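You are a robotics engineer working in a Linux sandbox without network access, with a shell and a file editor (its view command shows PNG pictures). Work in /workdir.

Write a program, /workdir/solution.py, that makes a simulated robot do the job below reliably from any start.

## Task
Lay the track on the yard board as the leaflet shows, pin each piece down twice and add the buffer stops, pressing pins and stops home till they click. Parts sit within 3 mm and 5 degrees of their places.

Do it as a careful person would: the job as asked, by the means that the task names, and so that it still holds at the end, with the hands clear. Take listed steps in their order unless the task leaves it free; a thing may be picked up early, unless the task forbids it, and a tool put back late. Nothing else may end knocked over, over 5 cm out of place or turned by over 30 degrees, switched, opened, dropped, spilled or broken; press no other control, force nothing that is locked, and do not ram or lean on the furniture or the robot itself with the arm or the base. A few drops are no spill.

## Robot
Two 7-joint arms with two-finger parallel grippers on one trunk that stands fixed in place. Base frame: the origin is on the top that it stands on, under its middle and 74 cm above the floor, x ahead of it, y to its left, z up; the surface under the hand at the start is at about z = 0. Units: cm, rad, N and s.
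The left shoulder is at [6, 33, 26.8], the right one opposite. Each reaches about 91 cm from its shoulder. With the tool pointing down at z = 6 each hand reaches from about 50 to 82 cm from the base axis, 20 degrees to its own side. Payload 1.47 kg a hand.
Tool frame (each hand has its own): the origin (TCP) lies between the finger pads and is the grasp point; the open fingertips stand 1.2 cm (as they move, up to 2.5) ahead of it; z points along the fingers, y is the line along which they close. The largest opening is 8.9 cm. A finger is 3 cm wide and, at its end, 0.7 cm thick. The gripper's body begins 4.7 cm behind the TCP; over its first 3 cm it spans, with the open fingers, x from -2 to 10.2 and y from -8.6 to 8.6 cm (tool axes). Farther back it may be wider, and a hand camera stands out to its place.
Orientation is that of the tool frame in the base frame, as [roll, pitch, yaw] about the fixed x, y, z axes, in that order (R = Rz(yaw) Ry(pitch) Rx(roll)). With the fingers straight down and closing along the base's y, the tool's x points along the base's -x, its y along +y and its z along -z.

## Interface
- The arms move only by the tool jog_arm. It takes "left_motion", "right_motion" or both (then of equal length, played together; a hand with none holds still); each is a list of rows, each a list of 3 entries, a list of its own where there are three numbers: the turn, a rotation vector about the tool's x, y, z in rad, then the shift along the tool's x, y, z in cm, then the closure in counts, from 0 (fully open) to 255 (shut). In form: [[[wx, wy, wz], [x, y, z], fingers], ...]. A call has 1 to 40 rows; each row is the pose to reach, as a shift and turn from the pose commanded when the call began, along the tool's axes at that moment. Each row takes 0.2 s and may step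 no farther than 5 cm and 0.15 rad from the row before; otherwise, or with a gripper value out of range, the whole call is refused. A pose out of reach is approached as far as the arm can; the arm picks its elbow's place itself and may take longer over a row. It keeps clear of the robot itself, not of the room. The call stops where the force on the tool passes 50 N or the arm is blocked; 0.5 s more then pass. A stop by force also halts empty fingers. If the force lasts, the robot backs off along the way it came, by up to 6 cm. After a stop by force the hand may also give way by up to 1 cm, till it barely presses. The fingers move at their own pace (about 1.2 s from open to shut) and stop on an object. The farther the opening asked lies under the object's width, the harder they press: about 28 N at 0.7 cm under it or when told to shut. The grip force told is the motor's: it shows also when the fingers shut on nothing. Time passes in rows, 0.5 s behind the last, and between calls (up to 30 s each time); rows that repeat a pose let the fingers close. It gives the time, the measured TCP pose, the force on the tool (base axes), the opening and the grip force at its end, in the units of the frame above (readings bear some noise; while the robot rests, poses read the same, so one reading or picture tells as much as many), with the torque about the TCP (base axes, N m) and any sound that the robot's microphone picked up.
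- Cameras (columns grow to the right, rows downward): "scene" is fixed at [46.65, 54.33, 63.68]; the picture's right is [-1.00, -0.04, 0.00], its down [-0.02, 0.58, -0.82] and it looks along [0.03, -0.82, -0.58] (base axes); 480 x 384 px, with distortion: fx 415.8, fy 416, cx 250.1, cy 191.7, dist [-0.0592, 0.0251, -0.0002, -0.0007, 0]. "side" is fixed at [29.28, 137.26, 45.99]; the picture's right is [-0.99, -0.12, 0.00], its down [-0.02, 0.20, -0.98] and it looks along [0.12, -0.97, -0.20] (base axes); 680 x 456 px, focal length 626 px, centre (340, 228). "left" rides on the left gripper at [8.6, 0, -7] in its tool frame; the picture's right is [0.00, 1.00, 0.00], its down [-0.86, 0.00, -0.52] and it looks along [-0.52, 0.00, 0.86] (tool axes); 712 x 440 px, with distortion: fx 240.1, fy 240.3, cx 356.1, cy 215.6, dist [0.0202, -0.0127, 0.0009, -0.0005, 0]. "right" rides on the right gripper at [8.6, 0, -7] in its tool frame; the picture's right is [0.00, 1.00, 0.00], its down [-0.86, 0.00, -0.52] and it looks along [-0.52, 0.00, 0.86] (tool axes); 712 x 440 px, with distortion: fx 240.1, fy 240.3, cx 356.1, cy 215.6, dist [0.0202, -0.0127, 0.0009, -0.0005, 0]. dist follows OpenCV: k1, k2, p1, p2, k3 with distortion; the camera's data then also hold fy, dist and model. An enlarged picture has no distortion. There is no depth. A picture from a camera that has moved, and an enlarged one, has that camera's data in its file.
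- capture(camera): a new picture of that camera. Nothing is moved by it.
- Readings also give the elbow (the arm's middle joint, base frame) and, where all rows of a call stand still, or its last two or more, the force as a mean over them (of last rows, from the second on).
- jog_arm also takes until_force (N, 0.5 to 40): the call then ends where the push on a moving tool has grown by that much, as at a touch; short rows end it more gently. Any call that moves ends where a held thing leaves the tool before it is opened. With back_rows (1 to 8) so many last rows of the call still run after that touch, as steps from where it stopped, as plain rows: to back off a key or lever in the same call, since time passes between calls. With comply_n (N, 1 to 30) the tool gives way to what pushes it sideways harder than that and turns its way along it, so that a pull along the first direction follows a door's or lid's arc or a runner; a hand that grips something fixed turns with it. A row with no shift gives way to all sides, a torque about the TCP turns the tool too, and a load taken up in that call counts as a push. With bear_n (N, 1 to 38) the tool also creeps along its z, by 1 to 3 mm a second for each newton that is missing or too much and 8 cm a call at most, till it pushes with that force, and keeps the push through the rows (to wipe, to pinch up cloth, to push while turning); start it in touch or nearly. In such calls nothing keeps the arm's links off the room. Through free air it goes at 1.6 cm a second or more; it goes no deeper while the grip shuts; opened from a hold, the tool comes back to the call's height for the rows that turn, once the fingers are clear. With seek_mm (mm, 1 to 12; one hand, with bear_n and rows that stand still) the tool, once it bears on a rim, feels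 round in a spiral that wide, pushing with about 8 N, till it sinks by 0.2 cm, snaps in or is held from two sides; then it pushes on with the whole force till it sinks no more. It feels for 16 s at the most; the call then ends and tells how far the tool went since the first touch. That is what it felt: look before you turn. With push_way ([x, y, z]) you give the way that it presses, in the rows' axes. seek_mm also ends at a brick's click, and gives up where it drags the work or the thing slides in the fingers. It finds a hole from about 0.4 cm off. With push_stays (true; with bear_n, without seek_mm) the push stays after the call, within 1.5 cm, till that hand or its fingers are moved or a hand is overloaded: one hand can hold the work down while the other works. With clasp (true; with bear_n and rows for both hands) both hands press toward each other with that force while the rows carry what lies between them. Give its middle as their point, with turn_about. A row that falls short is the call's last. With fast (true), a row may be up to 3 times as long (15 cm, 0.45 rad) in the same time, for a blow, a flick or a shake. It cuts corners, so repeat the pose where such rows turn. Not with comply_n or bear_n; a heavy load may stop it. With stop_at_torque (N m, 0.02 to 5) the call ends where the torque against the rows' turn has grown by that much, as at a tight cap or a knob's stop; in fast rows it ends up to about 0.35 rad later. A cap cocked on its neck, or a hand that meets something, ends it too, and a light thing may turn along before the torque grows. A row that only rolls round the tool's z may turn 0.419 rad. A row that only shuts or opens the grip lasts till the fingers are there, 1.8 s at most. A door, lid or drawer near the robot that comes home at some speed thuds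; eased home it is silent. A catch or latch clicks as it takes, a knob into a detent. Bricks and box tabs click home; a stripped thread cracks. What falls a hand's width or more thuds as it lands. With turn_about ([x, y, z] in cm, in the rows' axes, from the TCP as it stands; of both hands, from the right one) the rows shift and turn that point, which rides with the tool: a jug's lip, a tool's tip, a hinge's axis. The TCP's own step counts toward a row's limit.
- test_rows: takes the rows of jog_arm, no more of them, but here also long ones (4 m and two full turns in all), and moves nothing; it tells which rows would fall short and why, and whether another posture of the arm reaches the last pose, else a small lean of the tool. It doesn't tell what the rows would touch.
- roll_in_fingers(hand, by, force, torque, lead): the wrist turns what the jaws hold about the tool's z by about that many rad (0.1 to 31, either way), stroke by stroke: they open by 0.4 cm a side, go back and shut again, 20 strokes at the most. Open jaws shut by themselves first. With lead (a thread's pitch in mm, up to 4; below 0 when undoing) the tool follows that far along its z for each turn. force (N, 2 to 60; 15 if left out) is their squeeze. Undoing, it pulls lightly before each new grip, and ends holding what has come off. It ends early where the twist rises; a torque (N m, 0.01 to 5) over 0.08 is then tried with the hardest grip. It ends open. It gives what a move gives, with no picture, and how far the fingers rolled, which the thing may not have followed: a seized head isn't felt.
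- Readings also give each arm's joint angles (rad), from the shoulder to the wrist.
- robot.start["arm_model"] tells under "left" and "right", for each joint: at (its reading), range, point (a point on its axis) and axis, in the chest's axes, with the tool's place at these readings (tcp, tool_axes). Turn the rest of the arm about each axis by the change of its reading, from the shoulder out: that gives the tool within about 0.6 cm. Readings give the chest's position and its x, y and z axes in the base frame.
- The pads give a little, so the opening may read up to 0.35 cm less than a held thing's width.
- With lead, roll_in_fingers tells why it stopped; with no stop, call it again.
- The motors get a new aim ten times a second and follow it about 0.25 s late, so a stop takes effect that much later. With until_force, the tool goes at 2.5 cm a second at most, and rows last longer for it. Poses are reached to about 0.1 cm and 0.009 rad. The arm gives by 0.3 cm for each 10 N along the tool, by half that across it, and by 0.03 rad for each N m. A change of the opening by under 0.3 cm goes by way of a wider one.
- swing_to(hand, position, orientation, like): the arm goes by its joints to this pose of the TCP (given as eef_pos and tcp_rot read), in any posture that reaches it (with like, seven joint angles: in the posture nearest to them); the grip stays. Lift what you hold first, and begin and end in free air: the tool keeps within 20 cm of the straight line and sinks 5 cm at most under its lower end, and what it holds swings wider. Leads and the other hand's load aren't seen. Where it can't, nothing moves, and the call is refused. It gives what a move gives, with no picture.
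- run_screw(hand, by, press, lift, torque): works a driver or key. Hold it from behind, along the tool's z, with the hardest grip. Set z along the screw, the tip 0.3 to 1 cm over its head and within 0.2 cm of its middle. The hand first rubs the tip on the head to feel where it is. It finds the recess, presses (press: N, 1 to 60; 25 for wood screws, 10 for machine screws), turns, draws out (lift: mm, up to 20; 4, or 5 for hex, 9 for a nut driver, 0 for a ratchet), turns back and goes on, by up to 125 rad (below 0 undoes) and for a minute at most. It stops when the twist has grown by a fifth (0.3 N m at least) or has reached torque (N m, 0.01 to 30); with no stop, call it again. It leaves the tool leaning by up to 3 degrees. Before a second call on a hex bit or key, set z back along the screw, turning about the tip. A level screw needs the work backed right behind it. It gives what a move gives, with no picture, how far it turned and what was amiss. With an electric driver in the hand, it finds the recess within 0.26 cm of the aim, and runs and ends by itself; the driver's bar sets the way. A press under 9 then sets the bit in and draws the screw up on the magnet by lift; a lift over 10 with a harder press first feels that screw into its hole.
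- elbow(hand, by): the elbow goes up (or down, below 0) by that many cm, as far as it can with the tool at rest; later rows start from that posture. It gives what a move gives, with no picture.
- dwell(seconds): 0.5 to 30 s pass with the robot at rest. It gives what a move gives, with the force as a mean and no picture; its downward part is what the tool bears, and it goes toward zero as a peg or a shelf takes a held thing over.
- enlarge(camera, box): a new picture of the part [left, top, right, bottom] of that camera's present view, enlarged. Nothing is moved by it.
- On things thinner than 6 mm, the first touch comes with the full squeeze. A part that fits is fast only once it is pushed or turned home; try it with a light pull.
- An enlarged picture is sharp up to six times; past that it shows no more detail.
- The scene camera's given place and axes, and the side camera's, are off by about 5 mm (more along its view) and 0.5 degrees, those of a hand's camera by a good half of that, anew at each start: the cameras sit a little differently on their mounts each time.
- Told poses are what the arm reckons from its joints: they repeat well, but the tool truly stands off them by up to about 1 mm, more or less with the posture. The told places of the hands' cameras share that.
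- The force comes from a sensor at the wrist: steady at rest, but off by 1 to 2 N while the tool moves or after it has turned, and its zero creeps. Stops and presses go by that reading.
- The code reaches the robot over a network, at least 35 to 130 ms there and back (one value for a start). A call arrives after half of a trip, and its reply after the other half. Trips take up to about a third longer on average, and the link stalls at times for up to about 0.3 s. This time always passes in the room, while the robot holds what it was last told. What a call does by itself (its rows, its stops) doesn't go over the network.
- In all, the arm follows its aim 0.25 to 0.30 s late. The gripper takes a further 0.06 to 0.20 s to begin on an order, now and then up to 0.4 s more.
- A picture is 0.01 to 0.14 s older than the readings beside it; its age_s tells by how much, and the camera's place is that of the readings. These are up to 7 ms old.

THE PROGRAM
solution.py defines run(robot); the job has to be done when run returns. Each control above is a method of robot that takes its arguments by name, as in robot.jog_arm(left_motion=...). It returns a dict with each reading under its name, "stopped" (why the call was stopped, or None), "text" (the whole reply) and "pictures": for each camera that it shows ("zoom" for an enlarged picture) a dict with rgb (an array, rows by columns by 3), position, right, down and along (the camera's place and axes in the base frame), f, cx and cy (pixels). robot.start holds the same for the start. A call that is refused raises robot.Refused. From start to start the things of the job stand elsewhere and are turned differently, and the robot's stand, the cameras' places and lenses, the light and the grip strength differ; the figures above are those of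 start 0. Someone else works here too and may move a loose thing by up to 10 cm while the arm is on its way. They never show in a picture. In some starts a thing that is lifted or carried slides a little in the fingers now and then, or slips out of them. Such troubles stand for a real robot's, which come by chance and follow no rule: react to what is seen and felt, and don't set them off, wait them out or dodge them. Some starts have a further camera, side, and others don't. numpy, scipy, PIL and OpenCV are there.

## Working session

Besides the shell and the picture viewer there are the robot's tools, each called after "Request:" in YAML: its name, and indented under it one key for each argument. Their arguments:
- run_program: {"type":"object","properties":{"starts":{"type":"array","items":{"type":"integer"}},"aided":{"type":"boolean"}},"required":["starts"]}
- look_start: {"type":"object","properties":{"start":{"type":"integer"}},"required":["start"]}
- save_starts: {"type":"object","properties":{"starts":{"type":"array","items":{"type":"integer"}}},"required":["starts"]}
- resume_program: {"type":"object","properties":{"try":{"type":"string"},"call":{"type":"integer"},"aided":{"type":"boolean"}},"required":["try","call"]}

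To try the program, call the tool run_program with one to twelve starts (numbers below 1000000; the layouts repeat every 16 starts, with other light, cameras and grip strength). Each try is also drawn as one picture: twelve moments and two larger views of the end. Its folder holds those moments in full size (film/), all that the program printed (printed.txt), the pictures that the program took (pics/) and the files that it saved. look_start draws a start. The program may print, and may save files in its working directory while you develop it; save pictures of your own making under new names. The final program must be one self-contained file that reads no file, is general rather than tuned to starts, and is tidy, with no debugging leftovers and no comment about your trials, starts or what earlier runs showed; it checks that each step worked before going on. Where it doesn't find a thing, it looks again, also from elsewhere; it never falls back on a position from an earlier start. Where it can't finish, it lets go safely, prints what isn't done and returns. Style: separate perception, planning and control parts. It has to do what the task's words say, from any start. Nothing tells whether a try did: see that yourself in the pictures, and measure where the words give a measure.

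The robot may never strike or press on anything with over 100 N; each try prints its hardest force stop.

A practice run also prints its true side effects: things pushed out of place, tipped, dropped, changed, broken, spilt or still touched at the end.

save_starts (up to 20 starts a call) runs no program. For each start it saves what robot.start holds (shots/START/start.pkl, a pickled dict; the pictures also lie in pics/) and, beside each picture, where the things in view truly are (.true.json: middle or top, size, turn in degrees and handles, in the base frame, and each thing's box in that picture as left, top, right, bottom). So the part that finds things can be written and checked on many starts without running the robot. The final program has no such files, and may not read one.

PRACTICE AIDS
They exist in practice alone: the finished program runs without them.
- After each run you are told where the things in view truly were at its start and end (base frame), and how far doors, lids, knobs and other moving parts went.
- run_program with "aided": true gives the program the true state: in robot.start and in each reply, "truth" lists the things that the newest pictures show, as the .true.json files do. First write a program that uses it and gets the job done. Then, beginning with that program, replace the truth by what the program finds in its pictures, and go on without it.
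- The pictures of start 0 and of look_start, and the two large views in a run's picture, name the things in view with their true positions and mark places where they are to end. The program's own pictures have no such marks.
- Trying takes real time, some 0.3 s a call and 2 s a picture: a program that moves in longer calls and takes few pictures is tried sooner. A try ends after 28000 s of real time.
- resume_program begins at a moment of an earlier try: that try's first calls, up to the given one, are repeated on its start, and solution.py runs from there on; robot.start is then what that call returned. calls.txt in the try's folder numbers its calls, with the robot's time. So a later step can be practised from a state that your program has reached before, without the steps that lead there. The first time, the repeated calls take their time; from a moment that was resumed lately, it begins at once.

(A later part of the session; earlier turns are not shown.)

```bash
cd /workdir && cat src/c0_view.py src/c2_red.py
```

```text
# ======================================================================================
# Perception
# ======================================================================================

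def camera_frame(picture):
    axes = np.column_stack([picture["right"], picture["down"], picture["along"]])
    return pose(picture["position"], Rotation.from_matrix(axes).as_matrix())


class View:
    """A picture together with its camera."""

    def __init__(self, picture, tool=None, mount=None, opening=None):
        self.rgb = np.asarray(picture["rgb"], np.float32)
        self.height, self.width = self.rgb.shape[:2]
        self.frame = camera_frame(picture) if tool is None else tool @ mount
        self.focal = np.array([picture["f"], picture.get("fy", picture["f"])])
        self.centre = np.array([picture["cx"], picture["cy"]]) - 0.5
        self.dist = np.array(picture.get("dist", np.zeros(5)), float)
        self.tool, self.opening = tool, opening
        self.gray = self.rgb.mean(axis=2)

    @property
    def eye(self):
        return self.frame[:3, 3]

    def project(self, points, frame=None):
        local = apply(inv(self.frame if frame is None else frame), points)
        depth = np.maximum(local[..., 2], 1e-3)
        x, y = local[..., 0] / depth, local[..., 1] / depth
        if self.dist.any():
            k1, k2, p1, p2, _ = self.dist
            x, y = np.clip(x, -5, 5), np.clip(y, -5, 5)
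            r2 = np.minimum(x * x + y * y, 3.5)
            gain = 1 + k1 * r2 + k2 * r2 * r2
            x, y = (x * gain + 2 * p1 * x * y + p2 * (r2 + 2 * x * x),
                    y * gain + 2 * p2 * x * y + p1 * (r2 + 2 * y * y))
        return np.stack([x, y], axis=-1) * self.focal + self.centre

    def rays(self, pixels):
        flat = (np.asarray(pixels, float).reshape(-1, 1, 2) - self.centre) / self.focal
        if self.dist.any() and len(flat):
            flat = cv2.undistortPoints(flat, np.eye(3), self.dist)
        rays = unit(np.column_stack([flat[:, 0], np.ones(len(flat))])) @ self.frame[:3, :3].T
        return rays.reshape(np.shape(pixels)[:-1] + (3,))

    def on_level(self, pixels, z):
        """Where the rays of these pixels meet the level z."""
        rays = self.rays(pixels)
        return self.eye + rays * ((z - self.eye[2]) / np.minimum(rays[..., 2:], -1e-3))

    def scale(self, point):
        """Pixels per cm at that point."""
        return self.focal[0] / max((point - self.eye) @ self.frame[:3, 2], 1.0)

    def holds(self, pixels, border=0):
        x, y = pixels[..., 0], pixels[..., 1]
        return (x >= border) & (x <= self.width - 1 - border) & (y >= border) & (y <= self.height - 1 - border)


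def sample(image, pixels):
    return ndimage.map_coordinates(image, [pixels[..., 1], pixels[..., 0]], order=1, mode="nearest")


def triangulate(views, pixels):
    """The point where the rays of one pixel from each view meet, and by how much they miss it."""
    rays = np.array([view.rays(pixel) for view, pixel in zip(views, pixels)])
    across = np.eye(3) - np.einsum("ni,nj->nij", rays, rays)
    point = np.linalg.lstsq(across.sum(axis=0), sum(a @ view.eye for a, view in zip(across, views)), rcond=None)[0]
    return point, norm(across[0] @ (point - views[0].eye))


def redness(view):
    return view.rgb @ np.float32([1, -2, 1])


def red_mask(view):
    red, gray = (ndimage.gaussian_filter(image, 0.7) for image in (redness(view), view.gray))
    return ndimage.binary_fill_holes(ndimage.binary_opening(red > 0.42 * gray + 7))


def hull_of(view, solid, frame):
    """The corners of a convex solid's silhouette, and the outward normal of the side that follows each."""
    pixels = view.project(apply(frame, solid))
    hull = pixels[cv2.convexHull(pixels.astype(np.float32), returnPoints=False)[:, 0]]
    return hull, unit(np.roll(hull, -1, axis=0) - hull)[:, ::-1] * (1, -1)


def outside_by(view, pixels, solids, frame):
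    """How far each pixel lies outside the silhouette of these convex solids, in cm."""
    distance = np.full(len(pixels), 1e3)
    for solid in solids:
        hull, normals = hull_of(view, solid, frame)
        distance = np.minimum(distance, (pixels @ normals.T - np.sum(hull * normals, axis=1)).max(axis=1))
    return distance / view.scale(frame[:3, 3])


def silhouette(view, solids, frame):
    mask = np.zeros((view.height, view.width), np.uint8)
    for solid in solids:
        hull = hull_of(view, solid, frame)[0]
        hull -= 0.5 * unit(hull - hull.mean(axis=0))
        cv2.fillConvexPoly(mask, np.round(16 * np.clip(hull, -1e4, 1e4)).astype(np.int32), 1, shift=4)
    return mask.astype(bool)


class Outline:
    """The edge of a red patch in a view, less what borders on covered pixels or the picture's rim."""

    def __init__(self, view, mask, covered):
        self.view, self.mask, self.covered = view, mask, covered
        contours = cv2.findContours(mask.astype(np.uint8), cv2.RETR_EXTERNAL, cv2.CHAIN_APPROX_NONE)[0]
        pixels = np.vstack(contours)[:, 0].astype(float)
        pixels = pixels[::1 + len(pixels) // 200]
        smooth = cv2.GaussianBlur(mask.astype(np.float32), (0, 0), 2)
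        inward = unit(np.stack([sample(slope, pixels) for slope in np.gradient(smooth)[::-1]], axis=-1))
        pixels += inward * rising_edges(redness(view), pixels, inward, 2)[0][:, None]
        near_cover = cv2.dilate(covered.astype(np.float32), np.ones((5, 5)))
        clear = view.holds(pixels, 3) & (sample(near_cover, pixels) == 0)
        self.pixels, self.clear_share = pixels[clear], clear.mean()
        inside = np.argwhere(mask)[:, ::-1]
        self.area, self.middle = len(inside), inside.mean(axis=0)
        spreads, ways = np.linalg.eigh(np.cov(inside.T))
        self.long_way, self.slimness = ways[:, 1], np.sqrt(spreads[1] / max(spreads[0], 0.1))

    def misfit(self, solids, frame):
        return outside_by(self.view, self.pixels, solids, frame)

    def noise(self, frame):
        return 0.008 + 0.45 / self.view.scale(frame[:3, 3])

    def level_way(self, z):
        """The patch's long way, if it lay on that level."""
        first, second = self.view.on_level(np.array([self.middle, self.middle + 5 * self.long_way]), z)
        return unit(second - first)


def halves(mask):
    """A patch cut in two, across its length and along it."""
    inside = np.argwhere(mask)
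    offsets = np.moveaxis(np.indices(mask.shape), 0, -1) - inside.mean(axis=0)
    return [mask & (side * offsets @ way > 0) for way in np.linalg.eigh(np.cov(inside.T))[1].T for side in (-1, 1)]


def red_patches(view, near):
    """Outlines that may be a pin's head or a stop's beam as far off as that point; big patches also count halved."""
    count, labels, stats, _ = cv2.connectedComponentsWithStats(red_mask(view).astype(np.uint8))
    covered, outlines = hidden_by_fingers(view), []
    for k in range(1, count):
        area = stats[k, cv2.CC_STAT_AREA] / view.scale(near) ** 2
        if 0.35 < area < 9 and stats[k, cv2.CC_STAT_AREA] > 12:
            mask = labels == k
            outlines += [Outline(view, part, covered | (mask & ~part))
                         for part in [mask] + (halves(mask) if area > 2.7 else [])]
    return [outline for outline in outlines if outline.clear_share > 0.2]


def tempered(errors):
    """Errors scaled down so that the far-off ones count little in a sum of squares."""
    return np.sign(errors) * np.sqrt(2 * np.log1p(errors ** 2 / 2))


def head_misfit(outline, pin):
    """The end face that shows may mirror the room and lose its red, so its whole rim counts as an edge."""
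    misfit = outline.misfit(HEAD_SOLIDS, pin)
    facing = apply(inv(pin), outline.view.eye)[2]
    if abs(facing) < HEAD_HALF + 0.3:
        return misfit
    off_rim = outline.misfit([HEAD_FACE * (1, 1, np.sign(facing))], pin)
    return np.where((misfit < 0) & (np.abs(off_rim) < -0.5 * misfit), off_rim, misfit)


def fit_pin(outlines, guess, prior=lambda pin: []):
    """The pin's pose that explains the outlines best, and the cost per edge point."""
    def placed(x):
        return guess @ nudge(np.r_[x, 0])

    def misfit(x):
        pin = placed(x)
        edges = np.concatenate([head_misfit(outline, pin) / outline.noise(guess) for outline in outlines])
        return np.r_[tempered(edges), prior(pin)]

    fit = least_squares(misfit, np.zeros(5), max_nfev=25, ftol=1e-3, x_scale=0.3)
    return placed(fit.x), fit.cost / len(fit.fun)


def needle_contrast(view, pin):
    """How strongly a thin line shows where this pin's needle would be."""
    centre, axis = pin[:3, 3], pin[:3, 2]
    across = unit(np.cross(axis, centre - view.eye))
    lengths, offsets = np.linspace(HEAD_HALF + 0.1, NEEDLE_END - 0.25, 30), np.arange(-10, 11) * 0.02
    pixels = view.project(centre + lengths[:, None, None] * axis + offsets[:, None] * across)
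    strip = np.log(sample(view.gray, pixels) + 15).reshape(5, 6, -1).mean(axis=1)
    left, right = strip[:, 5:-5] - strip[:, :-10], strip[:, 5:-5] - strip[:, 10:]
    ridge = np.where(left * right > 0, np.minimum(np.abs(left), np.abs(right)), 0)
    return float(np.median(ridge, axis=0).max())


def flipped(pin):
    return pin @ turn(np.pi * EX)


def explain_as_pin(outlines, point):
    way = outlines[0].level_way(point[2])
    pin, cost = None, np.inf
    for axis in (way, EZ, way + EZ, way - EZ):
        if cost > 0.35:
            pin, cost = min((pin, cost), fit_pin(outlines, pin_pose(point, axis)), key=lambda fit: fit[1])
    pin = max(pin, flipped(pin), key=lambda one: sum(needle_contrast(outline.view, one) for outline in outlines))
    return Part("pin", pin_pose(pin[:3, 3], pin[:3, 2])), cost


def stop_edges(view, stop):
    """Points on a stop's edges from dark to light, round its body and its ballast; their pixels and normals."""
    body = apply(stop, STOP_BODY)
    ring = body[cv2.convexHull(view.project(body).astype(np.float32), returnPoints=False)[:, 0]]
    sides = [(a, b, 1) for a, b in zip(ring, np.roll(ring, -1, axis=0))]
    if unit(view.eye - apply(stop, 2 * EZ)) @ stop[:3, 2] > 0.3:
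        ballast = apply(stop, STOP_BALLAST)
        sides += [(a, b, 3) for a, b in zip(ballast, ballast[1:])]
    points, normals = [], []
    for a, b, density in sides:
        along = view.project(b) - view.project(a)
        count = int(2.5 * density * norm(along) / view.scale(a))
        points += list(np.linspace(a, b, count + 2)[1:-1])
        normals += [unit(along)[::-1] * (1, -1)] * count
    points, normals = np.array(points), np.array(normals)
    pixels = view.project(points)
    clear = (outside_by(view, pixels, [BEAM], stop) > 0.15) & view.holds(pixels, 4)
    return points[clear], pixels[clear], normals[clear]


def stop_contrast(view, stop):
    _, pixels, normals = stop_edges(view, stop)
    step = normals * max(0.09 * view.scale(stop[:3, 3]), 1.2)
    dark, light = (np.log(sample(view.gray, pixels + side * step) + 10) for side in (-1, 2))
    return np.sum(np.minimum(light - dark, 0.6) - 0.15) / 25


def beam_misfit(outline, stop):
    """The beam's sides may not show red, and the body may hide a part of it."""
    misfits = [outline.misfit([BEAM], stop), outline.misfit([BEAM[1::2]], stop)]
    if apply(inv(stop), outline.view.eye)[2] < 6:
        misfits.append(np.maximum(np.abs(outline.misfit([STOP_BODY], stop)), misfits[0]))
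    return np.choose(np.argmin(np.abs(misfits), axis=0), misfits)


def fit_stop(outlines, guess, reach=0.0, prior=lambda stop: []):
    """The stop's pose by its beam's outlines and its other edges within reach, and the cost per edge point."""
    edges = []
    for outline in outlines if reach else []:
        view = outline.view
        points, pixels, normals = stop_edges(view, guess)
        offsets, rises = rising_edges(np.log(view.gray + 10), pixels, normals, int(reach * view.scale(guess[:3, 3])) + 1)
        good = (rises > 0.12) & (sample(np.float32(outline.covered), pixels) == 0)
        edges.append((outline, apply(inv(guess), points[good]), (pixels + offsets[:, None] * normals)[good], normals[good]))

    def placed(x):
        return guess @ pose(BEAM_MIDDLE) @ nudge(x) @ pose(-BEAM_MIDDLE)

    def misfit(x):
        stop = placed(x)
        errors = [0.5 * beam_misfit(outline, stop) / outline.noise(guess) for outline in outlines]
        for outline, points, pixels, normals in edges:
            off = np.sum((outline.view.project(apply(stop, points)) - pixels) * normals, axis=1)
            errors.append(off / outline.view.scale(guess[:3, 3]) / outline.noise(guess))
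        return np.r_[tempered(np.concatenate(errors)), x[4] / 0.1, prior(stop)]

    fit = least_squares(misfit, np.zeros(6), max_nfev=25, ftol=1e-3, x_scale=0.3)
    return placed(fit.x), fit.cost / len(fit.fun)


def explain_as_stop(outlines, point):
    guess = flat_pose(*point, bearing(outlines[0].level_way(point[2])) + np.pi / 2) @ pose(-BEAM_MIDDLE)
    beam = fit_stop(outlines, guess)[0] @ pose(BEAM_MIDDLE)
    beam[:3, :3] = axes_from(EZ - beam[2, 1] * beam[:3, 1], np.cross(beam[:3, 1], EZ))
    guesses = [raised(beam @ turn(yaw * EZ) @ turn(roll * EY) @ pose(-BEAM_MIDDLE), lift)
               for yaw in (0, np.pi) for roll in compass(60) for lift in (-0.2, 0)]
    stop = max((one for one in guesses if apply(one, STOP_BODY)[:, 2].min() > -0.9), default=guess,
               key=lambda one: sum(stop_contrast(outline.view, one) for outline in outlines) + 0.15 * one[2, 2])
    stop, cost = fit_stop(outlines, fit_stop(outlines, stop, 0.2)[0], 0.08)
    if stop[2, 2] > np.cos(9 * DEG):
        stop, cost = fit_stop(outlines, stop, 0.08, lambda one: one[:2, 2] / 0.001)
    return Part("stop", stop), cost


def red_match(outline, part):
    """How well a part's red and a patch cover each other, from 0 to 1."""
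    view = outline.view
    shape = silhouette(view, HEAD_SOLIDS if part.kind == "pin" else [BEAM], part.frame)
    both = np.sum(shape & outline.mask)
    if part.kind == "stop":
        seen_from_above = apply(inv(part.frame), view.eye)[2] > 6
        shape &= silhouette(view, [BEAM[1::2]], part.frame) if seen_from_above else ~silhouette(view, [STOP_BODY], part.frame)
    return min(np.sum(shape & outline.mask) / max(np.sum(shape & (outline.mask | ~outline.covered)), 1), both / outline.area)


def find_red_parts(views, near):
    """The pins and stops that show in both views, and the places of red things that are neither."""
    guesses = []
    for outlines in itertools.product(*(red_patches(view, near) for view in views)):
        point, miss = triangulate(views, [outline.middle for outline in outlines])
        if miss < 0.25 and -0.3 < point[2] < 6.5 and min(outline.clear_share for outline in outlines) > 0.55:
            slim = np.mean([outline.slimness for outline in outlines]) > 3
            part, cost = (explain_as_stop if slim else explain_as_pin)(outlines, point)
            match = np.mean([red_match(outline, part) for outline in outlines])
            guesses.append((cost + 4 * (1 - match), part, outlines, point))
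    parts, doubts, used = [], [], [np.zeros_like(view.gray, bool) for view in views]
    for cost, part, outlines, point in sorted(guesses, key=lambda guess: guess[0]):
        if all(taken[outline.mask].mean() < 0.3 for taken, outline in zip(used, outlines)):
            used = [taken | outline.mask for taken, outline in zip(used, outlines)]
            part.cost = cost
            if cost < 2.6:
                parts.append(part)
            else:
                doubts.append(point)
    return parts, doubts
```

```bash
cd /workdir && cat exp/dbg.py lib.py ed.py rs.py build.sh lg tb show; cat exp/e12.py; ls runs | tail -20
```

```text
import time,pickle,traceback,base64,zlib
np.set_printoptions(precision=2,suppress=True,linewidth=250)
LOG=open('log.txt','w')
def log(*a): print(*a,file=LOG,flush=True)
_call=Link.call
NCALL=[0]; HANDS={}; JOB=[]; RESUME=None; MAXCALL=2500; STOP_AFTER=None; NOTES=[]
class Halt(BaseException): pass
def _c(self,name,**k):
    if NCALL[0]>=MAXCALL: raise Halt()
    NCALL[0]+=1
    try: r=_call(self,name,**k)
    except Trouble as e: log('#',NCALL[0],'REFUSED',e); NCALL[0]-=1; raise
    h=k.get('hand') or k.get('camera') or ('left' if 'left_motion' in k else 'right')
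    if name in('capture','enlarge'):
        p=r['pictures']['zoom' if name=='enlarge' else h]
        R=self.readings
        pickle.dump(dict(cam=h,pic={a:b for a,b in p.items() if a!='rgb'},sig=int(np.asarray(p['rgb'],np.int64).sum()),read={a:b for a,b in R.items() if a.startswith(('left_','right_'))},truth=r.get('truth'),mount=HANDS[h].mount if h in HANDS else None),open('v%04d.pkl'%NCALL[0],'wb'))
        log('#',NCALL[0],'pic',h[0])
    elif name!='test_rows':
        log('#',NCALL[0],name[:3],h[0],'t%.0f'%r['time'],uv(r[h+'_eef_pos']),'F',np.array(r[h+'_force']),'w',r[h+'_grip_width'],'uf' if 'until_force' in k else '',r['stopped'] or '',[l for l in r['text'].split('\n') if not l.startswith(('left_','right_','time','chest','stopped','hardest','stops so')) and 'joints allow' not in l and 'mean' not in l] or '')
    return r
Link.call=_c
def uv(p):
    B=JOB[0].scene.bench
    return np.array(p) if B is None else apply(inv(B),p)
def desc(p):
    if isinstance(p,Part):
        B=JOB[0].scene.bench; a=(p.frame[:3,2] if p.kind=='pin' else p.frame[:3,0])@B[:3,:3]
        return '%s(%.2f,%.2f,%.2f|%.0f,%.0f)'%(p.kind,*uv(p.middle),bearing(a)/DEG,np.arcsin(np.clip(a[2],-1,1))/DEG)
    if isinstance(p,Sight): return '%s r%d'%(uv(p.point).round(1),p.radius)
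    if isinstance(p,Hand): return p.side
    if isinstance(p,Way): return 'Way(%.1f %s %s %s)'%(p.cost,desc(p.part),p.hand.side,[(g.name,round(g.opening,1),round(g.cost,1)) for g in p.grasps[:1]])
    if isinstance(p,(float,int,bool,np.floating,np.bool_)): return '%.2f'%p
    if isinstance(p,np.ndarray) and p.shape==(3,): return str(uv(p))
    if p is None: return 'None'
    return ''
def wrap(owner,name,before=True):
    f=owner[name] if isinstance(owner,dict) else getattr(owner,name)
    def g(*a,**k):
        if before: log('>',name,*map(desc,a))
        try: r=f(*a,**k)
        except Exception as e:
            if not hasattr(e,'told'):
                e.told=1; log('!!',NCALL[0],name,e if isinstance(e,Trouble) else traceback.format_exc()); NOTES.append('%d:%s'%(NCALL[0],str(e)[:60]))
            raise
        if not before: log('=',name,*map(desc,a),'->',desc(r))
        return r
    if isinstance(owner,dict): owner[name]=g
    else: setattr(owner,name,g)
for _o,_ns in ((Scout,'calibrate inspect observe measure_place find get_bearings'),(Handler,'pick put_down move_aside clear_round hand_over pull_from_cork'),(Job,'set_piece insert_pin push_in press_home recover review attempt stand_clear')):
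    for _n in _ns.split():
        if hasattr(_o,_n): wrap(_o,_n)
for _n in 'find_held_pin find_held_piece pin_slide ring_error find_in_both mount_from_fingers'.split(): wrap(globals(),_n,False)
_upd=Scene.update
def _u(self,views,centre,radius):
    t=time.process_time(); n=len(self.done); r=_upd(self,views,centre,radius)
    log('PAIR',NCALL[0]-2,NCALL[0],'x',np.round(centre,2).tolist(),radius,'cpu%.1f'%(time.process_time()-t),*map(desc,r),'doubts',*[uv(d) for d in self.doubts],'tray' if self.tray is not None else 'NOTRAY','UNDONE' if len(self.done)<n else '')
    return r
Scene.update=_u
def _pack(job):
    sc=job.scene; P=lambda p:None if p is None else (p.kind,p.frame)
    return dict(n=NCALL[0],start=JOB[1],scene={k:v for k,v in vars(sc).items() if k not in('loose','done','measured')},loose=[P(p) for p in sc.loose],done=[STEPS.index(s) for s in sc.done],measured={STEPS.index(s):v for s,v in sc.measured.items()},
        hands={s:dict({k:v for k,v in vars(h).items() if k not in('link','other','planner','lens','load')},load=P(h.load)) for s,h in HANDS.items()})
_att=Job.attempt
def _a(self,step):
    if STOP_AFTER is not None and STEPS.index(step)>STOP_AFTER: raise Halt()
    log('STEP',STEPS.index(step),'call',NCALL[0]); pickle.dump(_pack(self),open('s%04d.pkl'%NCALL[0],'wb')); return _att(self,step)
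Job.attempt=_a
_ini=Job.__init__
def _i(self,robot):
    st=pickle.loads(zlib.decompress(base64.b64decode(RESUME))) if RESUME else None
    now=dict(robot.start)
    if st:
        robot.start.update(st['start']); robot.start['pictures']={h:dict(p,rgb=np.zeros((440,712,3))) for h,p in st['start']['pictures'].items()}
    _ini(self,robot); HANDS.update(left=self.left,right=self.right)
    s0={k:v for k,v in robot.start.items() if k not in('text','truth')}; s0['pictures']={h:{a:b for a,b in p.items() if a!='rgb'} for h,p in s0['pictures'].items()}
    JOB[:]=[self,s0]
    if st:
        self.link.readings.update(now); sc=self.scene; vars(sc).update(st['scene']); NCALL[0]=st['n']
        sc.loose=[Part(*p) for p in st['loose']]; sc.done=[STEPS[k] for k in st['done']]; sc.measured={STEPS[k]:v for k,v in st['measured'].items()}; self.handler.tried=[]
        for s,h in HANDS.items(): vars(h).update(st['hands'][s]); h.load=h.load and Part(*h.load)
        self.scout.set_board(sc.board,sc.bench); self.scout.get_bearings=lambda p:None
Job.__init__=_i
_run=run
def run(robot):
    try: _run(robot)
    except Halt: print('halted')
    except Exception: log(traceback.format_exc()); print(traceback.format_exc()[-600:])
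    print(NCALL[0],'calls',len(NOTES),'troubles')
import glob,pickle,os,sys,time,json
from PIL import Image
for _f in sorted(glob.glob('/workdir/src/*.py')): exec(compile(open(_f).read(),_f,'exec'))
np.set_printoptions(precision=3,suppress=True,linewidth=200)
def save(f,a): Image.fromarray(np.clip(np.asarray(a),0,255).astype(np.uint8)).save(f)
def start(i): return pickle.load(open(f'shots/{i}/start.pkl','rb'))
def toolof(r,h): return pose(r[h+'_eef_pos'],Rotation.from_euler('xyz',r[h+'_tcp_rot']).as_matrix())
def views(d,only=None):
    ix=f'{d}/index.json'
    if not os.path.exists(ix): json.dump({str(int(np.array(Image.open(f).convert('RGB'),np.int64).sum())):f for f in glob.glob(d+'/pics/*.png')},open(ix,'w'))
    sig=json.load(open(ix)); out={}
    for f in sorted(glob.glob(d+'/v*.pkl')):
        n=int(f[-8:-4])
        if only is not None and n not in only: continue
        r=pickle.load(open(f,'rb'))
        if str(r['sig']) not in sig: continue
        r['pic']['rgb']=np.array(Image.open(sig[str(r['sig'])]).convert('RGB')); v=View(r['pic']); v.told=v.frame; v.cam=r['cam']; v.truth=r['truth']; v.read=r['read']; v.n=n
        if v.cam in('left','right'): v.tool=toolof(r['read'],v.cam); v.opening=r['read'][v.cam+'_grip_width']
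        if r.get('mount') is not None: v.frame=v.tool@r['mount']
        elif (d,v.cam) in MOUNTS: v.frame=v.tool@MOUNTS[d,v.cam]
        out[n]=v
    return out
def ortho(v,F,x0,x1,y0,y1,z,res):
    X,Y=np.meshgrid(np.arange(x0,x1,res),np.arange(y1,y0,-res)); m=v.project(apply(F,np.stack([X,Y,X*0+z],-1))).astype(np.float32)
    return cv2.remap(v.rgb,m[...,0],m[...,1],cv2.INTER_LINEAR)
def grid(ims,n):
    h=max(i.shape[0] for i in ims);w=max(i.shape[1] for i in ims)
    M=np.zeros((h*((len(ims)+n-1)//n),w*n,3),np.uint8)
    for k,i in enumerate(ims): M[k//n*h:k//n*h+i.shape[0],k%n*w:k%n*w+i.shape[1]]=np.clip(i if i.ndim==3 else i[...,None],0,255)
    return M
def label(im,t): 
    im=np.ascontiguousarray(np.clip(im,0,255).astype(np.uint8)); cv2.putText(im,str(t),(3,14),0,.5,(0,255,255),1,cv2.LINE_AA); return im
MOUNTS=pickle.load(open('/workdir/exp/mounts.pkl','rb')) if os.path.exists('/workdir/exp/mounts.pkl') else {}
NOM=pose([8.6,0,-7],Rotation.from_matrix(np.array([[0,1,0],[-.8556,0,-.5177],[-.5177,0,.8556]]).T).as_matrix())
def runs(p): return sorted(glob.glob('runs/%s_*'%p),key=lambda s:int(s.split('start')[1]))
def trueboard(d):
    import tr
    t=[t for t in tr.truth(int(d.split('start')[1])%16) if t['name']=='yard board'][0]; return flat_pose(*t['centre'][:2],0,t['yaw']*DEG)
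def drawpin(v,P,o=None,r=2.4,size=260):
    c=v.project(apply(P,[0,0,.6])); s=size/(2*r*v.scale(P[:3,3])); A=np.array([[s,0,size/2-s*c[0]],[0,s,size/2-s*c[1]]])
    im=np.ascontiguousarray(np.clip(cv2.warpAffine(v.rgb,A,(size,size),flags=cv2.INTER_CUBIC)*1.3,0,255).astype(np.uint8)); f=lambda p:np.round((p*s+A[:,2])*16).astype(np.int32)
    m=np.zeros((size,size),np.uint8)
    for so in HEAD_SOLIDS: cv2.fillConvexPoly(m,cv2.convexHull(f(v.project(apply(P,so)))),1,shift=4)
    for k in cv2.findContours(m,cv2.RETR_EXTERNAL,cv2.CHAIN_APPROX_NONE)[0]:
        for p in k[::3,0]: im[p[1],p[0]]=(0,255,0)
    cv2.circle(im,tuple(int(x) for x in f(v.project(apply(P,[0,0,NEEDLE_END])))),40,(0,255,0),1,cv2.LINE_AA,4)
    if o is not None:
        for p in f(o.pixels[::2])//16:
            if 0<=p[0]<size and 0<=p[1]<size: im[p[1],p[0]]=(0,200,255)
    return im
def pairs(d):
    V=views(d); out=[]
    for l in open(d+'/log.txt'):
        if l.startswith('PAIR'):
            w=l.split(); p=np.array(eval(l[l.index('['):l.index(']')+1])); r=float(l[l.index(']')+1:].split()[0])
            if int(w[1]) in V and int(w[2]) in V: out.append(((V[int(w[1])],V[int(w[2])]),p,r))
    return out
def truepins(d):
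    import tr
    return [t for t in tr.truth(int(d.split('start')[1])%16) if t['name']=='push pin']
def crop(v,p,r,size=260,gain=1.3):
    c=v.project(p); s=size/(2*r*v.scale(p)); A=np.array([[s,0,size/2-s*c[0]],[0,s,size/2-s*c[1]]])
    im=np.ascontiguousarray(np.clip(cv2.warpAffine(v.rgb,A,(size,size),flags=cv2.INTER_CUBIC)*gain,0,255).astype(np.uint8))
    return im,lambda P:np.round((v.project(P)*s+A[:,2])*16).astype(np.int32)
def rd(r): return 'runs/'+r.replace('_','_start')
def loadjob(r,n):
    """the job as at the last attempt begun at or before call n, with the readings of the last picture at or before n"""
    d=rd(r); pick=lambda c:pickle.load(open([f for f in sorted(glob.glob(d+'/%s0*.pkl'%c)+glob.glob(d+'/%s1*.pkl'%c)) if int(f[-8:-4])<=n][-1],'rb'))
    st=pick('s')
    class Rb: pass
    rb=Rb(); rb.start=dict(st['start']); rb.start['pictures']={h:dict(p,rgb=np.zeros((440,712,3))) for h,p in st['start']['pictures'].items()}
    J=Job(rb); sc=J.scene; vars(sc).update(st['scene'])
    try: J.link.readings.update(pick('v')['read'])
    except IndexError: pass
    sc.loose=[Part(*p) for p in st['loose']]; sc.done=[STEPS[k] for k in st['done']]; sc.measured={STEPS[k]:v for k,v in st['measured'].items()}
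    for h in (J.left,J.right): vars(h).update(st['hands'][h.side]); h.load=h.load and Part(*h.load)
    J.scout.set_board(sc.board,sc.bench); J.uv=lambda p:apply(inv(sc.bench),p); J.xy=lambda *p:apply(sc.bench,p)
    J.near=lambda *p:min(sc.loose,key=lambda q:norm(J.uv(q.middle)[:2]-p))
    return J
def sub(f,a,b,n=1):
    f=f if '/' in f else __import__('glob').glob('/workdir/src/'+f+'*')[0]
    s=open(f).read(); assert s.count(a)>=1,(f,a); assert n==0 or s.count(a)==1,('many',f,a); open(f,'w').write(s.replace(a,b))
def redef(f,name,new):
    """replace the def (function or method) of that name"""
    import ast,glob
    f=glob.glob('/workdir/src/'+f+'*')[0]; s=open(f).read(); L=s.split('\n')
    N=[n for n in ast.walk(ast.parse(s)) if isinstance(n,(ast.FunctionDef,ast.ClassDef)) and n.name==name]; assert len(N)==1,(name,len(N))
    n=N[0]; a=min([n.lineno]+[d.lineno for d in n.decorator_list])-1; b=n.end_lineno
    if not new.strip():
        while b<len(L)-1 and not L[b].strip() and (n.col_offset==0 or L[b+1].strip()): b+=1
        L[a:b]=[]
    else: L[a:b]=new.strip('\n').split('\n')
    open(f,'w').write('\n'.join(L))
import sys,base64,zlib
d='runs/'+sys.argv[1].replace('_','_start')
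open('exp/_resume.py','w').write('RESUME=%r\n'%base64.b64encode(zlib.compress(open('%s/s%04d.pkl'%(d,int(sys.argv[2])),'rb').read()))+'\n'.join(sys.argv[3:])+'\n')
cat src/*.py exp/dbg.py "$@" > solution.py; python3 - < chk.py; date
#!/bin/bash
# lg RUN_START [lo hi] : log without calls, or with calls between lo and hi
f=runs/${1/_/_start}/log.txt
if [ -z "$2" ]; then grep -v '^#' $f | cut -c1-${W:-330}; else awk -v a=$2 -v b=$3 '/^# /{n=$2} n>=a && n<=b' $f | cut -c1-${W:-230}; fi
#!/usr/bin/env python3
import sys,glob,re,os
for d in sorted(glob.glob('runs/%s_start%s'%(sys.argv[1],sys.argv[2] if len(sys.argv)>2 else '*'))):
    out=[];n=0
    for l in open(d+'/log.txt'):
        if l.startswith('# '): n=l.split()[1]
        if l.startswith('!!'): out.append(l[3:].strip().replace('the ','')[:int(os.environ.get('W',60))])
        elif re.match('> (move_aside|press_home|pull_from|clear_round)',l): out.append(n+' '+re.sub(r'(\.\d)\d',r'\1',l[2:].strip().replace('move_aside  ','mv:').replace('pin',''))[:34])
    print('==',d[5:],len(out),'; '.join(out[:int(os.environ.get('N',12))]))
A="$*" python3 - < /workdir/sh.py
def _work(self):
    self.scout.get_bearings(self.link.robot.start["pictures"])
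    H=self.handler; sc=self.scene; left,right=self.left,self.right
    Scene.in_cork=lambda s,p: p.kind=='pin' and abs(p.frame[2,2])>.9 and np.all(np.abs(apply(inv(s.tray),p.middle)[:2])<CORK_HALF+.3) and p.middle[2]>2.6
    bd=Hand.bear_down; Hand.bear_down=lambda h,f: bd(h,32)
    global HEAD_GRIP; HEAD_GRIP=.85
    rise=Hand.rise; N=[int(self.link.robot.start["pictures"]['scene']['rgb'].sum())]
    def tz(h):
        r=self.link.call('capture',camera='right')
        return [t['centre'][2] for t in r.get('truth',[]) if t['name']=='push pin' and norm((t['centre']-h.tool[:3,3])[:2])<1]
    def slow(h):
        if h.load is not None and h is right:
            N[0]+=1; V=N[0]%3; out=[]
            try:
              if V==2:
                r=self.link.call('roll_in_fingers',hand='right',by=-25,force=60,lead=-4); h.aim=h.tool
                out.append((r['time'],h.tool[2,3].round(2),h.opening,tz(h)))
              else:
                for k in range(12):
                    if V: h.move(raised(h.aim,.2)@turn((.9 if k%2 else -.9)*EZ),wait=2)
                    else: h.shift(.2*EZ,wait=2)
                    out.append('%.1f:%.0f/%.0f'%(h.tool[2,3],-h.force[2],left.force[2]))
                    if k%3==2: out.append(tz(h))
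            finally: log('PULL',V,*out)
        rise(h)
    Hand.rise=slow
    for pin in [p for p in sc.loose if sc.in_cork(p)]:
        pin=self.scout.inspect(pin); log('TRAYPOS',apply(inv(sc.tray),pin.middle))
        try: H.pull_from_cork(H.plan_pin(pin))
        except Trouble: pass
        Hand.rise=rise; self.recover(); Hand.rise=slow
Job.work=_work
025_start47
026_start33
027_start48
027_start51
027_start52
027_start53
027_start54
027_start56
027_start57
027_start58
027_start59
027_start60
027_start61
027_start62
028_start53
028_start60
029_start28
029_start44
029_start53
029_start60
```

```bash
cd /workdir && grep -h -E "PULL|TRAYPOS" runs/028*/log.txt runs/029*/log.txt | cut -c1-420; ./tb 027 | cut -c1-700
```

```text
TRAYPOS [-3.81  2.29  3.4 ]
PULL 0 0 5.52 [-0.9  1.1  0. ] [ 0.6 -1.1  7.3] 4.97 []
PULL 1 0 5.64 [ 0.4 -1.7 -0.1] [-0.5  1.4  9.1] 4.98 []
PULL 2 0 5.79 [ 0.5 -1.7 -0.9] [0.1 1.2 9. ] 4.98 []
PULL 3 0 5.96 [-1.2  0.1 -1.4] [ 0.4 -0.2  7.8] 4.98 [2.5]
PULL 4 0 6.03 [-0.9  0.7 -2.8] [ 0.8 -1.1  7.6] 4.98 []
PULL 5 0 6.07 [-4.2  3.2 -1. ] [ 0.5 -2.6  6.9] 4.98 []
PULL 6 0 6.13 [ 0.1 -0.6 -7.8] [0.1 0.7 8.5] 5.0 []
PULL 7 0 6.19 [ 1.3 -1.  -8.9] [-1.1  1.8 11.5] 5.0 [2.7]
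PULL 8 0 6.34 [ 1.7 -3.3 -8.8] [ 0.1  1.8 10.9] 5.03 []
PULL 9 0 6.52 [-0.2 -0.1 -9.4] [-0.3  0.4 11.6] 5.06 []
PULL 10 0 6.77 [  0.3  -1.5 -10.5] [-0.4  1.4 12.8] 5.11 []
PULL 11 0 6.93 [ -1.1   1.1 -11.8] [ 0.   0.8 14.1] 5.15 [3.3]
PULL 12 0 7.13 [  2.4  -3.  -10. ] [-0.7  2.1 12.3] 5.1 []
TRAYPOS [-3.82  3.    3.39]
PULL 0 0 5.47 [-1.4 -0.3  0.3] [-0.5  0.   8.2] 4.97 []
PULL 1 0 5.62 [-1.1 -0.7  0. ] [0.  0.  8.2] 4.97 []
PULL 2 0 5.74 [ 0.2 -2.1 -1.2] [0.3 1.6 9.2] 4.97 []
PULL 3 0 5.87 [ 2.  -4.  -2.3] [1.  2.1 9.4] 4.97 [2.6]
PULL 4 0 6.02 [-2.4  3.3 -2.1] [ 0.  -2.3  5.4] 4.97 []
PULL 5 0 6.15 [-1.3  0.  -3.1] [ 0.4 -0.9  7.2] 4.97 []
PULL 6 0 6.18 [-0.3 -1.2 -5.4] [0.  0.8 9.1] 4.97 []
PULL 7 0 6.2 [-2.4  2.6 -5.5] [ 0.  -2.5  6.3] 4.98 [2.7]
PULL 8 0 6.36 [-0.5  0.1 -8.4] [ 0.  -0.2 10.2] 5.05 []
PULL 9 0 6.49 [-0.5  0.2 -8.6] [ 0.  -0.2 10.8] 5.08 []
PULL 10 0 6.59 [-0.3 -0.2 -8.7] [-0.4 -0.2 11.2] 5.09 []
PULL 11 0 6.67 [-0.7  0.1 -8.8] [ 0.1 -0.2 11.7] 5.1 [3.1]
PULL 12 0 7.01 [  0.5  -0.6 -10.7] [-0.4  0.7 14.4] 5.21 []
TRAYPOS [7.41 0.39 3.33]
PULL 0 0 5.37 [ 1.   0.7 -2.5] [-1.4  1.   8.6] 4.97 []
PULL 1 0 5.38 [ 1.   0.1 -5.7] [-0.7 -0.8  7.6] 4.97 []
PULL 2 0 5.46 [ 1.2  0.3 -9.8] [-1.2  0.  10.3] 5.03 []
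PULL 3 0 5.59 [  2.6  -1.1 -11.3] [-1.6  1.  11.7] 5.09 [2.6]
PULL 4 0 5.71 [  1.3  -0.5 -12.3] [-1.9  1.1 13.2] 5.17 []
PULL 5 0 5.79 [  2.4  -1.2 -13. ] [-2.2  1.5 14.1] 5.22 []
PULL 6 0 5.92 [  2.7  -1.4 -14.2] [-2.6  1.7 15.7] 5.31 []
PULL 7 0.4 6.3 [-1.6  0.8 -5.1] [-0.5  0.7  9.4] 4.97 [2.7]
PULL 8 0 6.33 [ 0.8 -0.5 -5.4] [-0.7  0.8  9.5] 4.97 []
PULL 9 0 6.38 [-1.1  1.4 -8.1] [-1.1 -0.3  9.3] 4.96 []
PULL 10 0 6.55 [-0.8  1.4 -9.4] [-0.1 -1.1  9.9] 5.06 []
PULL 11 0 6.62 [-0.2  0.3 -9.9] [-0.5 -0.1 10.2] 5.04 [3.0]
PULL 12 0 6.75 [-1.2  1.3 -9.6] [-0.9 -0.8 10.1] 5.07 []
TRAYPOS [-3.86  2.84  3.34]
PULL 0 5.1:5/35 5.1:10/35 5.2:12/35 [2.6] 5.2:15/35 5.3:17/36 5.5:21/36 [2.7] 6.0:14/35 6.3:17/36 6.3:16/35 [2.8] 6.5:17/35
TRAYPOS [8.11 0.26 3.26]
TRAYPOS [-3.82  2.87  3.33]
PULL 2 (166.8, np.float64(5.95), 1.77, [2.8])
TRAYPOS [8.4  1.24 3.47]
PULL 0 5.1:6/37 5.1:12/37 5.2:16/37 [2.6] 5.2:20/37 5.7:13/36 5.7:18/37 [2.8] 6.1:14/37 6.3:14/36 6.3:17/36 [2.9] 6.6:14/36 6.8:14/36
TRAYPOS [-3.81  2.31  3.47]
PULL 1 5.2:1/37 5.5:1/36 5.7:2/37 [2.6] 5.9:1/37 6.1:2/37 6.2:2/37 [2.7] 6.3:5/36 6.4:9/37 6.5:10/37 [3.0] 6.8:12/37
TRAYPOS [-3.81  2.96  3.38]
PULL 0 5.0:4/37 5.1:10/37 5.1:15/38 [2.6] 5.2:17/37 5.6:11/37 6.0:8/38 [2.7] 6.2:8/37 6.3:10/37 6.3:14/37 [2.8] 6.4:19/37 6.6:15/38
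TRAYPOS [ 8.15 -0.09  3.33]
PULL 1 5.2:3/37 5.4:1/36 5.6:3/36 [2.6] 5.8:-0/35 5.9:2/36 6.2:-1/35 [2.7] 6.1:7/36 6.3:9/33 6.3:12/32 [2.8] 6.6:15/34
== 027_start48 17 332 mv:(32.2,-9.0,0.6|101,0); 383 mv:(42.2,-12.5,0.6|-172,0); 437 mv:(23.6,-21.3,1.2|-46,0); 490 mv:(2.6,-12.7,1.2|138,0); 546 mv:(10.1,-27.0,0.6|-100,0); 599 mv:(12.1,-9.6,0.8|0,90); 618 mv:(47.0,-7.5,0.9|0,90); 634 mv:(45.2,-14.2,0.9|0,90); 652 mv:(51.1,-13.0,0.9|0,90); 670 mv:(48.9,-17.0,0.9|0,90); 686 mv:(47.4,-7.7,0.9|0,90); 702 mv:(45.4,-14.4,0.9|0,90)
== 027_start51 20 413 mv:(28.8,-19.9,1.2|143,0); 495 mv:(39.3,-21.8,1.2|73,0); 529 hand_over right hand lost pin; 540 mv:(7.7,-6.1,2.8|0,90); 563 pick something is in way over pin; 576 pick something is in way over pin; 589 pick something is in way over pin; 600 mv:(39.2,-7.7,0.6|-136,0); 656 pick something is in way over pin; 667 mv:(34.8,-18.5,1.2|-1,0); 786 mv:(21.5,4.0,3.9|0,90); 804 mv:(33.8,-7.3,0.6|-104,0)
== 027_start52 23 119 pick left hand lost pin; 138 pick left hand lost pin; 292 set_piece right hand lost straight; 347 hand_over left hand lost pin; 359 mv:(45.9,1.8,0.6|-83,0); 359 clear_round  (45.9,1.8,0.6|-83,0) ; 359 clear_round no hand can get at pin; 365 mv:(42.2,-16.7,0.6|161,0); 422 mv:(35.4,-26.1,0.6|-36,0); 478 mv:(7.8,-19.9,1.2|139,0); 529 mv:(24.1,-26.4,1.0|0,90); 584 mv:(39.2,-27.9,0.6|70,0)
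== 027_start53 25 108 pick pin has been moved; 386 pull_from_cork  Way(8.1 (27.2,-12.; 400 pull_from_cork right hand lost pin; 409 pull_from_cork  Way(8.1 (27.4,-12.; 423 pull_from_cork right hand lost pin; 434 inspect pin is not where it was; 444 mv:(33.7,-19.6,1.7|-8,0); 496 inspect pin is not where it was; 505 pull_from_cork  Way(8.1 (28.0,-12.; 536 inspect pin is not where it was; 546 inspect pin is not where it was; 556 inspect pin is not where it was
== 027_start54 15 377 pick left hand missed pin; 519 mv:(24.8,-19.7,1.2|26,0); 569 mv:(33.4,-18.9,1.2|-3,0); 655 pick stop has been moved; 673 pick stop has been moved; 691 pick stop has been moved; 709 pick stop has been moved; 727 pick stop has been moved; 745 pick stop has been moved; 763 pick stop has been moved; 781 pick stop has been moved; 799 pick stop has been moved
== 027_start56 7 412 mv:(44.2,2.3,0.6|129,0); 464 mv:(26.5,-27.2,0.6|32,0); 513 mv:(26.5,-18.8,1.2|24,0); 563 mv:(0.1,-18.6,0.6|-92,0); 646 mv:stop(21.8,-28.2,1.3|83,80); 701 clear_round  stop(26.1,3.9,3.5|0,0; 705 mv:stop(26.5,3.7,3.3|-0,0)
== 027_start57 29 412 mv:(53.5,-5.7,0.6|88,0); 433 pick pin has been moved; 480 mv:(3.5,-25.8,0.6|9,0); 486 pick fingers do not get down round pin; 492 mv:(4.7,-12.0,1.2|162,0); 498 pick fingers do not get down round pin; 504 mv:(23.5,-18.9,1.2|18,0); 511 pick fingers do not get down round pin; 516 mv:(3.6,-25.8,0.6|9,0); 573 mv:(4.7,-12.1,1.2|162,0); 626 mv:(23.5,-19.0,1.2|18,0); 634 pick fingers do not get down round pin
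== 027_start58 18 302 mv:(9.4,-27.8,0.6|32,0); 354 mv:(38.5,-5.4,0.6|110,0); 407 mv:(40.5,-14.1,1.2|96,0); 459 mv:(2.8,-26.8,0.6|34,0); 511 mv:(20.6,-26.3,0.6|51,0); 566 mv:(36.9,-24.2,1.2|152,0); 624 mv:(14.3,-11.8,1.2|84,0); 662 insert_pin right arm finds no clear way; 695 insert_pin right arm finds no clear way; 726 insert_pin right arm finds no clear way; 759 insert_pin right arm finds no clear way; 789 insert_pin right arm finds no clear way
== 027_start59 21 74 pick pin has been moved; 283 mv:(34.6,-17.9,3.3|0,90); 301 mv:(52.3,-11.6,0.6|46,0); 390 mv:(35.4,-7.0,0.6|-77,0); 441 mv:(17.0,-27.8,0.6|87,0); 492 mv:(9.9,-18.6,1.2|96,0); 549 mv:(3.5,-12.1,1.2|-0,0); 605 mv:(31.5,-23.4,1.2|160,0); 656 mv:(30.5,-28.4,0.6|113,0); 715 pick stop has been moved; 733 pick stop has been moved; 751 pick stop has been moved
== 027_start60 75 442 mv:(27.2,-12.1,3.3|0,90); 457 inspect pin is not where it was; 466 inspect pin is not where it was; 476 inspect pin is not where it was; 486 mv:(50.6,-12.4,3.4|-148,84); 503 mv:(47.5,-8.5,3.2|-135,77); 518 mv:(50.5,-11.6,3.1|-146,60); 534 mv:(50.4,-12.3,5.8|-171,85); 551 mv:(46.5,-12.5,5.6|-138,66); 555 pick pin has been moved; 571 hand_over right arm finds no clear way; 572 put_down right arm finds no clear way
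== 027_start61 14 303 mv:(29.1,-26.0,0.6|174,0); 352 mv:(38.8,-6.4,0.6|49,0); 404 mv:(44.7,-21.5,0.6|69,0); 444 insert_pin pin has slid in fingers; 477 insert_pin pin has slid in fingers; 508 insert_pin pin has slid in fingers; 540 insert_pin pin has slid in fingers; 571 insert_pin pin has slid in fingers; 604 insert_pin pin has slid in fingers; 635 insert_pin pin has slid in fingers; 669 insert_pin pin has slid in fingers; 700 insert_pin pin has slid in fingers
== 027_start62 13 343 mv:(33.6,-7.6,0.6|-48,0); 395 mv:(9.6,-26.3,0.9|0,90); 415 mv:(51.1,-10.8,0.9|0,90); 433 mv:(48.2,-9.2,0.9|0,90); 449 mv:(47.1,-11.8,0.8|0,90); 467 mv:(50.7,-15.6,0.9|0,90); 484 mv:(51.5,-11.6,0.8|0,90); 502 mv:(48.0,-7.8,0.9|0,90); 518 mv:(47.1,-12.0,0.8|0,90); 536 mv:(50.4,-15.7,0.9|0,90); 553 mv:(51.5,-11.7,0.8|0,90); 571 mv:(47.8,-8.2,0.9|0,90)
```

```bash
cd /workdir && W=200 ./lg 027_51 553 566; echo; W=200 ./lg 027_57 480 488;  echo; W=200 ./lg 027_56 676 706
```

```text
# 553 jog r t815 [38.36 -8.65  3.87] F [-0.1  0.   0.3] w 1.16 uf  
# 554 jog r t817 [38.39 -8.65  2.82] F [-0.1 -0.2 -0.4] w 1.16 uf  
# 555 jog r t819 [38.41 -8.65  2.85] F [ 0.   0.  -0.4] w 2.44   
# 556 jog r t820 [38.4  -8.61  9.  ] F [ 0.1 -0.1 -0.5] w 2.44   
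STEP 13 call 556
> attempt  pin(48.36,-0.14,3.80|0,-90)
> find  
> inspect  pin(39.81,-7.24,1.17|-135,0) left
> observe  [39.8 -7.2  1.2] r5 left pin(39.81,-7.24,1.17|-135,0)
# 557 swi r t822 [-18.61   4.32  19.99] F [ 0.3 -0.2 -0.3] w 2.44   
# 558 swi l t825 [ 41.96 -15.21  11.39] F [0.  0.3 0.2] w 1.88   
# 559 pic l
# 560 jog l t827 [ 32.38 -11.33  11.47] F [-0.3  0.   0.1] w 1.88   
# 561 pic l
PAIR 559 561 x [20.85, 2.3, 1.17] 5 cpu0.2 pin(39.26,-7.76,0.60|-136,0) doubts tray 
> pick  Way(0.6 pin(39.26,-7.76,0.60|-136,0) left [('needle', 1.5, 0.0)])
# 562 swi l t832 [37.36 -9.64  8.7 ] F [ 0.6 -0.7  0.5] w 1.88   
# 563 jog l t835 [37.43 -9.67  4.86] F [0.1 0.6 0.9] w 1.52 uf stopped in row 10 (left hand): the force on the tool changed by as much as was asked; the commanded pose now lies on the row's line, as f
!! 563 pick something is in the way over the pin
> recover  [39.26 -7.76  0.6 ]
# 564 jog l t837 [37.28 -9.62  8.67] F [-0.2  0.2 -0.2] w 1.48   
> observe  [39.3 -7.8  1. ] r15
# 565 swi l t839 [ 50.79 -42.52  19.96] F [-0.2 -0.4  0.1] w 1.48   
# 566 swi r t841 [ 44.25 -17.    21.12] F [-0.5  0.2 -0.1] w 2.44   

# 480 pic l
PAIR 478 480 x [63.32, -20.99, 0.6] 5 cpu0.1 pin(3.58,-25.87,0.60|9,0) doubts tray 
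> move_aside  pin(3.58,-25.87,0.60|9,0)
> pick  Way(0.4 pin(3.58,-25.87,0.60|9,0) right [('move', np.float64(2.6), np.float64(0.2))])
# 481 swi l t710 [ 61.04 -47.52  20.03] F [ 0.2 -0.1  0. ] w 1.89   
# 482 swi r t712 [  3.61 -25.81   8.71] F [-0.3  0.3  0. ] w 2.31   
# 483 jog r t716 [  3.61 -25.91   4.1 ] F [ 0.1 -0.1  0.1] w 2.6 uf  
# 484 pic r
# 485 jog r t718 [  3.6  -25.91   3.11] F [-0.2 -0.1  0.6] w 2.65 uf stopped in row 8 (right hand): the force on the tool changed by as much as was asked; the commanded pose now lies on the row's line
# 486 jog r t719 [  3.59 -25.92   3.11] F [-0.2 -0.4  0.1] w 2.65   
!! 486 pick the fingers do not get down round the pin
> recover  None
# 487 jog r t721 [  3.58 -25.84   8.66] F [-0.5 -0.2 -0.4] w 2.6   
STEP 12 call 487
> attempt  pin(62.05,-1.61,3.80|0,-90)
> find  
> inspect  pin(4.69,-12.00,1.20|162,0) left
> observe  [  4.7 -12.    1.2] r5 left pin(4.69,-12.00,1.20|162,0)
# 488 swi r t722 [-8.23 -0.87 20.01] F [-0.1 -0.2 -0.1] w 2.6   

# 676 swi l t1054 [26.99 -2.81 10.02] F [-2.3  0.1 -1.4] w 3.2   
# 677 pic l
# 678 jog l t1057 [26.99 -2.84  6.59] F [ 0.  -0.1 -0.1] w 3.2 uf  
> push_in  left  0.25
# 679 jog l t1058 [26.96 -2.78  6.21] F [0. 0. 0.] w 3.2   
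# 680 jog l t1060 [27.05 -2.88  5.82] F [ 0.8 -1.1  0.3] w 3.2 uf stopped in row 5 (left hand): the force on the tool changed by as much as was asked; the commanded pose now lies on the row's line, as
# 681 jog l t1062 [27.12 -2.88  5.34] F [ 2.7 -3.3 -1.1] w 3.2 uf stopped in row 8 (left hand): the force on the tool changed by as much as was asked; the commanded pose now lies on the row's line, as
# 682 jog l t1064 [27.21 -2.9   5.27] F [ 0.6 -0.9  0.8] w 3.2 uf stopped in row 10 (left hand): the force on the tool changed by as much as was asked; the commanded pose now lies on the row's line, a
# 683 jog l t1066 [27.21 -2.9   5.27] F [ 0.2  0.1 -0.3] w 4.39   
# 684 jog l t1067 [27.21 -2.88  8.93] F [-0.3  0.3 -0.1] w 4.39   
> review 
> observe  [-18.   0.   3.] r11
# 685 swi r t1069 [-24.32   6.86  18.78] F [ 1.1  0.2 -1. ] w 4.45   
# 686 pic r
# 687 jog r t1071 [-11.15   6.79  18.74] F [ 1.3  0.4 -0.7] w 4.39   
# 688 pic r
PAIR 686 688 x [56.64, -43.72, 3.0] 11 cpu3.9 doubts tray 
> observe  [ 0. -0.  3.] r11
# 689 swi l t1077 [ 50.95 -42.36  20.  ] F [-0.1  0.1 -0.8] w 4.39   
# 690 swi r t1078 [-6.38  6.84 18.72] F [ 0.7  0.2 -0.5] w 4.39   
# 691 pic r
# 692 jog r t1079 [ 6.88  6.82 18.73] F [ 1.1  0.1 -0.7] w 4.39   
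# 693 pic r
PAIR 691 693 x [43.92, -30.98, 3.0] 11 cpu4.5 doubts tray 
> observe  [18.  0.  3.] r11
# 694 swi r t1089 [24.4  -6.8  18.75] F [0.4 0.1 0.1] w 4.39   
# 695 pic r
# 696 jog r t1091 [11.19 -6.83 18.72] F [0.4 0.4 0. ] w 4.45   
# 697 pic r
PAIR 695 697 x [31.21, -18.23, 3.0] 11 cpu5.5 stop(26.53,3.80,3.30|-0,0) doubts tray UNDONE
STEP 15 call 697
> attempt  stop(36.81,-11.68,3.50|-135,0)
> measure_place  stop(36.81,-11.68,3.50|-135,0)
# 698 swi r t1101 [34.47  5.49 13.46] F [ 0.9  0.4 -0.6] w 4.45   
# 699 pic r
# 700 jog r t1103 [30.42 -4.44 13.45] F [ 0.6 -0.1 -0.4] w 4.45   
# 701 pic r
PAIR 699 701 x [23.06, -14.78, 2.1] 6 cpu2.1 stop(26.51,3.79,3.30|-0,0) doubts tray 
= find_in_both   [26.2   3.33  2.1 ] -> None
> clear_round  stop(26.15,3.95,3.50|0,0) 0.50
> inspect  stop(26.51,3.79,3.30|-0,0)
> observe  [26.5  3.8  3.3] r5 None stop(26.51,3.79,3.30|-0,0)
# 702 swi r t1107 [34.76  5.75 13.87] F [ 1.   0.3 -0.6] w 4.39   
# 703 pic r
# 704 jog r t1109 [30.71 -3.89 13.9 ] F [ 1.1  0.  -0.4] w 4.39   
# 705 pic r
PAIR 703 705 x [22.52, -14.88, 3.3] 5 cpu1.6 stop(26.51,3.78,3.30|-0,0) doubts tray 
> move_aside  stop(26.51,3.78,3.30|-0,0)
> pick  Way(0.3 stop(26.51,3.78,3.30|-0,0) left [('fit', 4.6, 0.0)])
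# 706 swi r t1114 [-18.46   4.24  20.01] F [ 0.6  0.1 -0.7] w 4.45   
```

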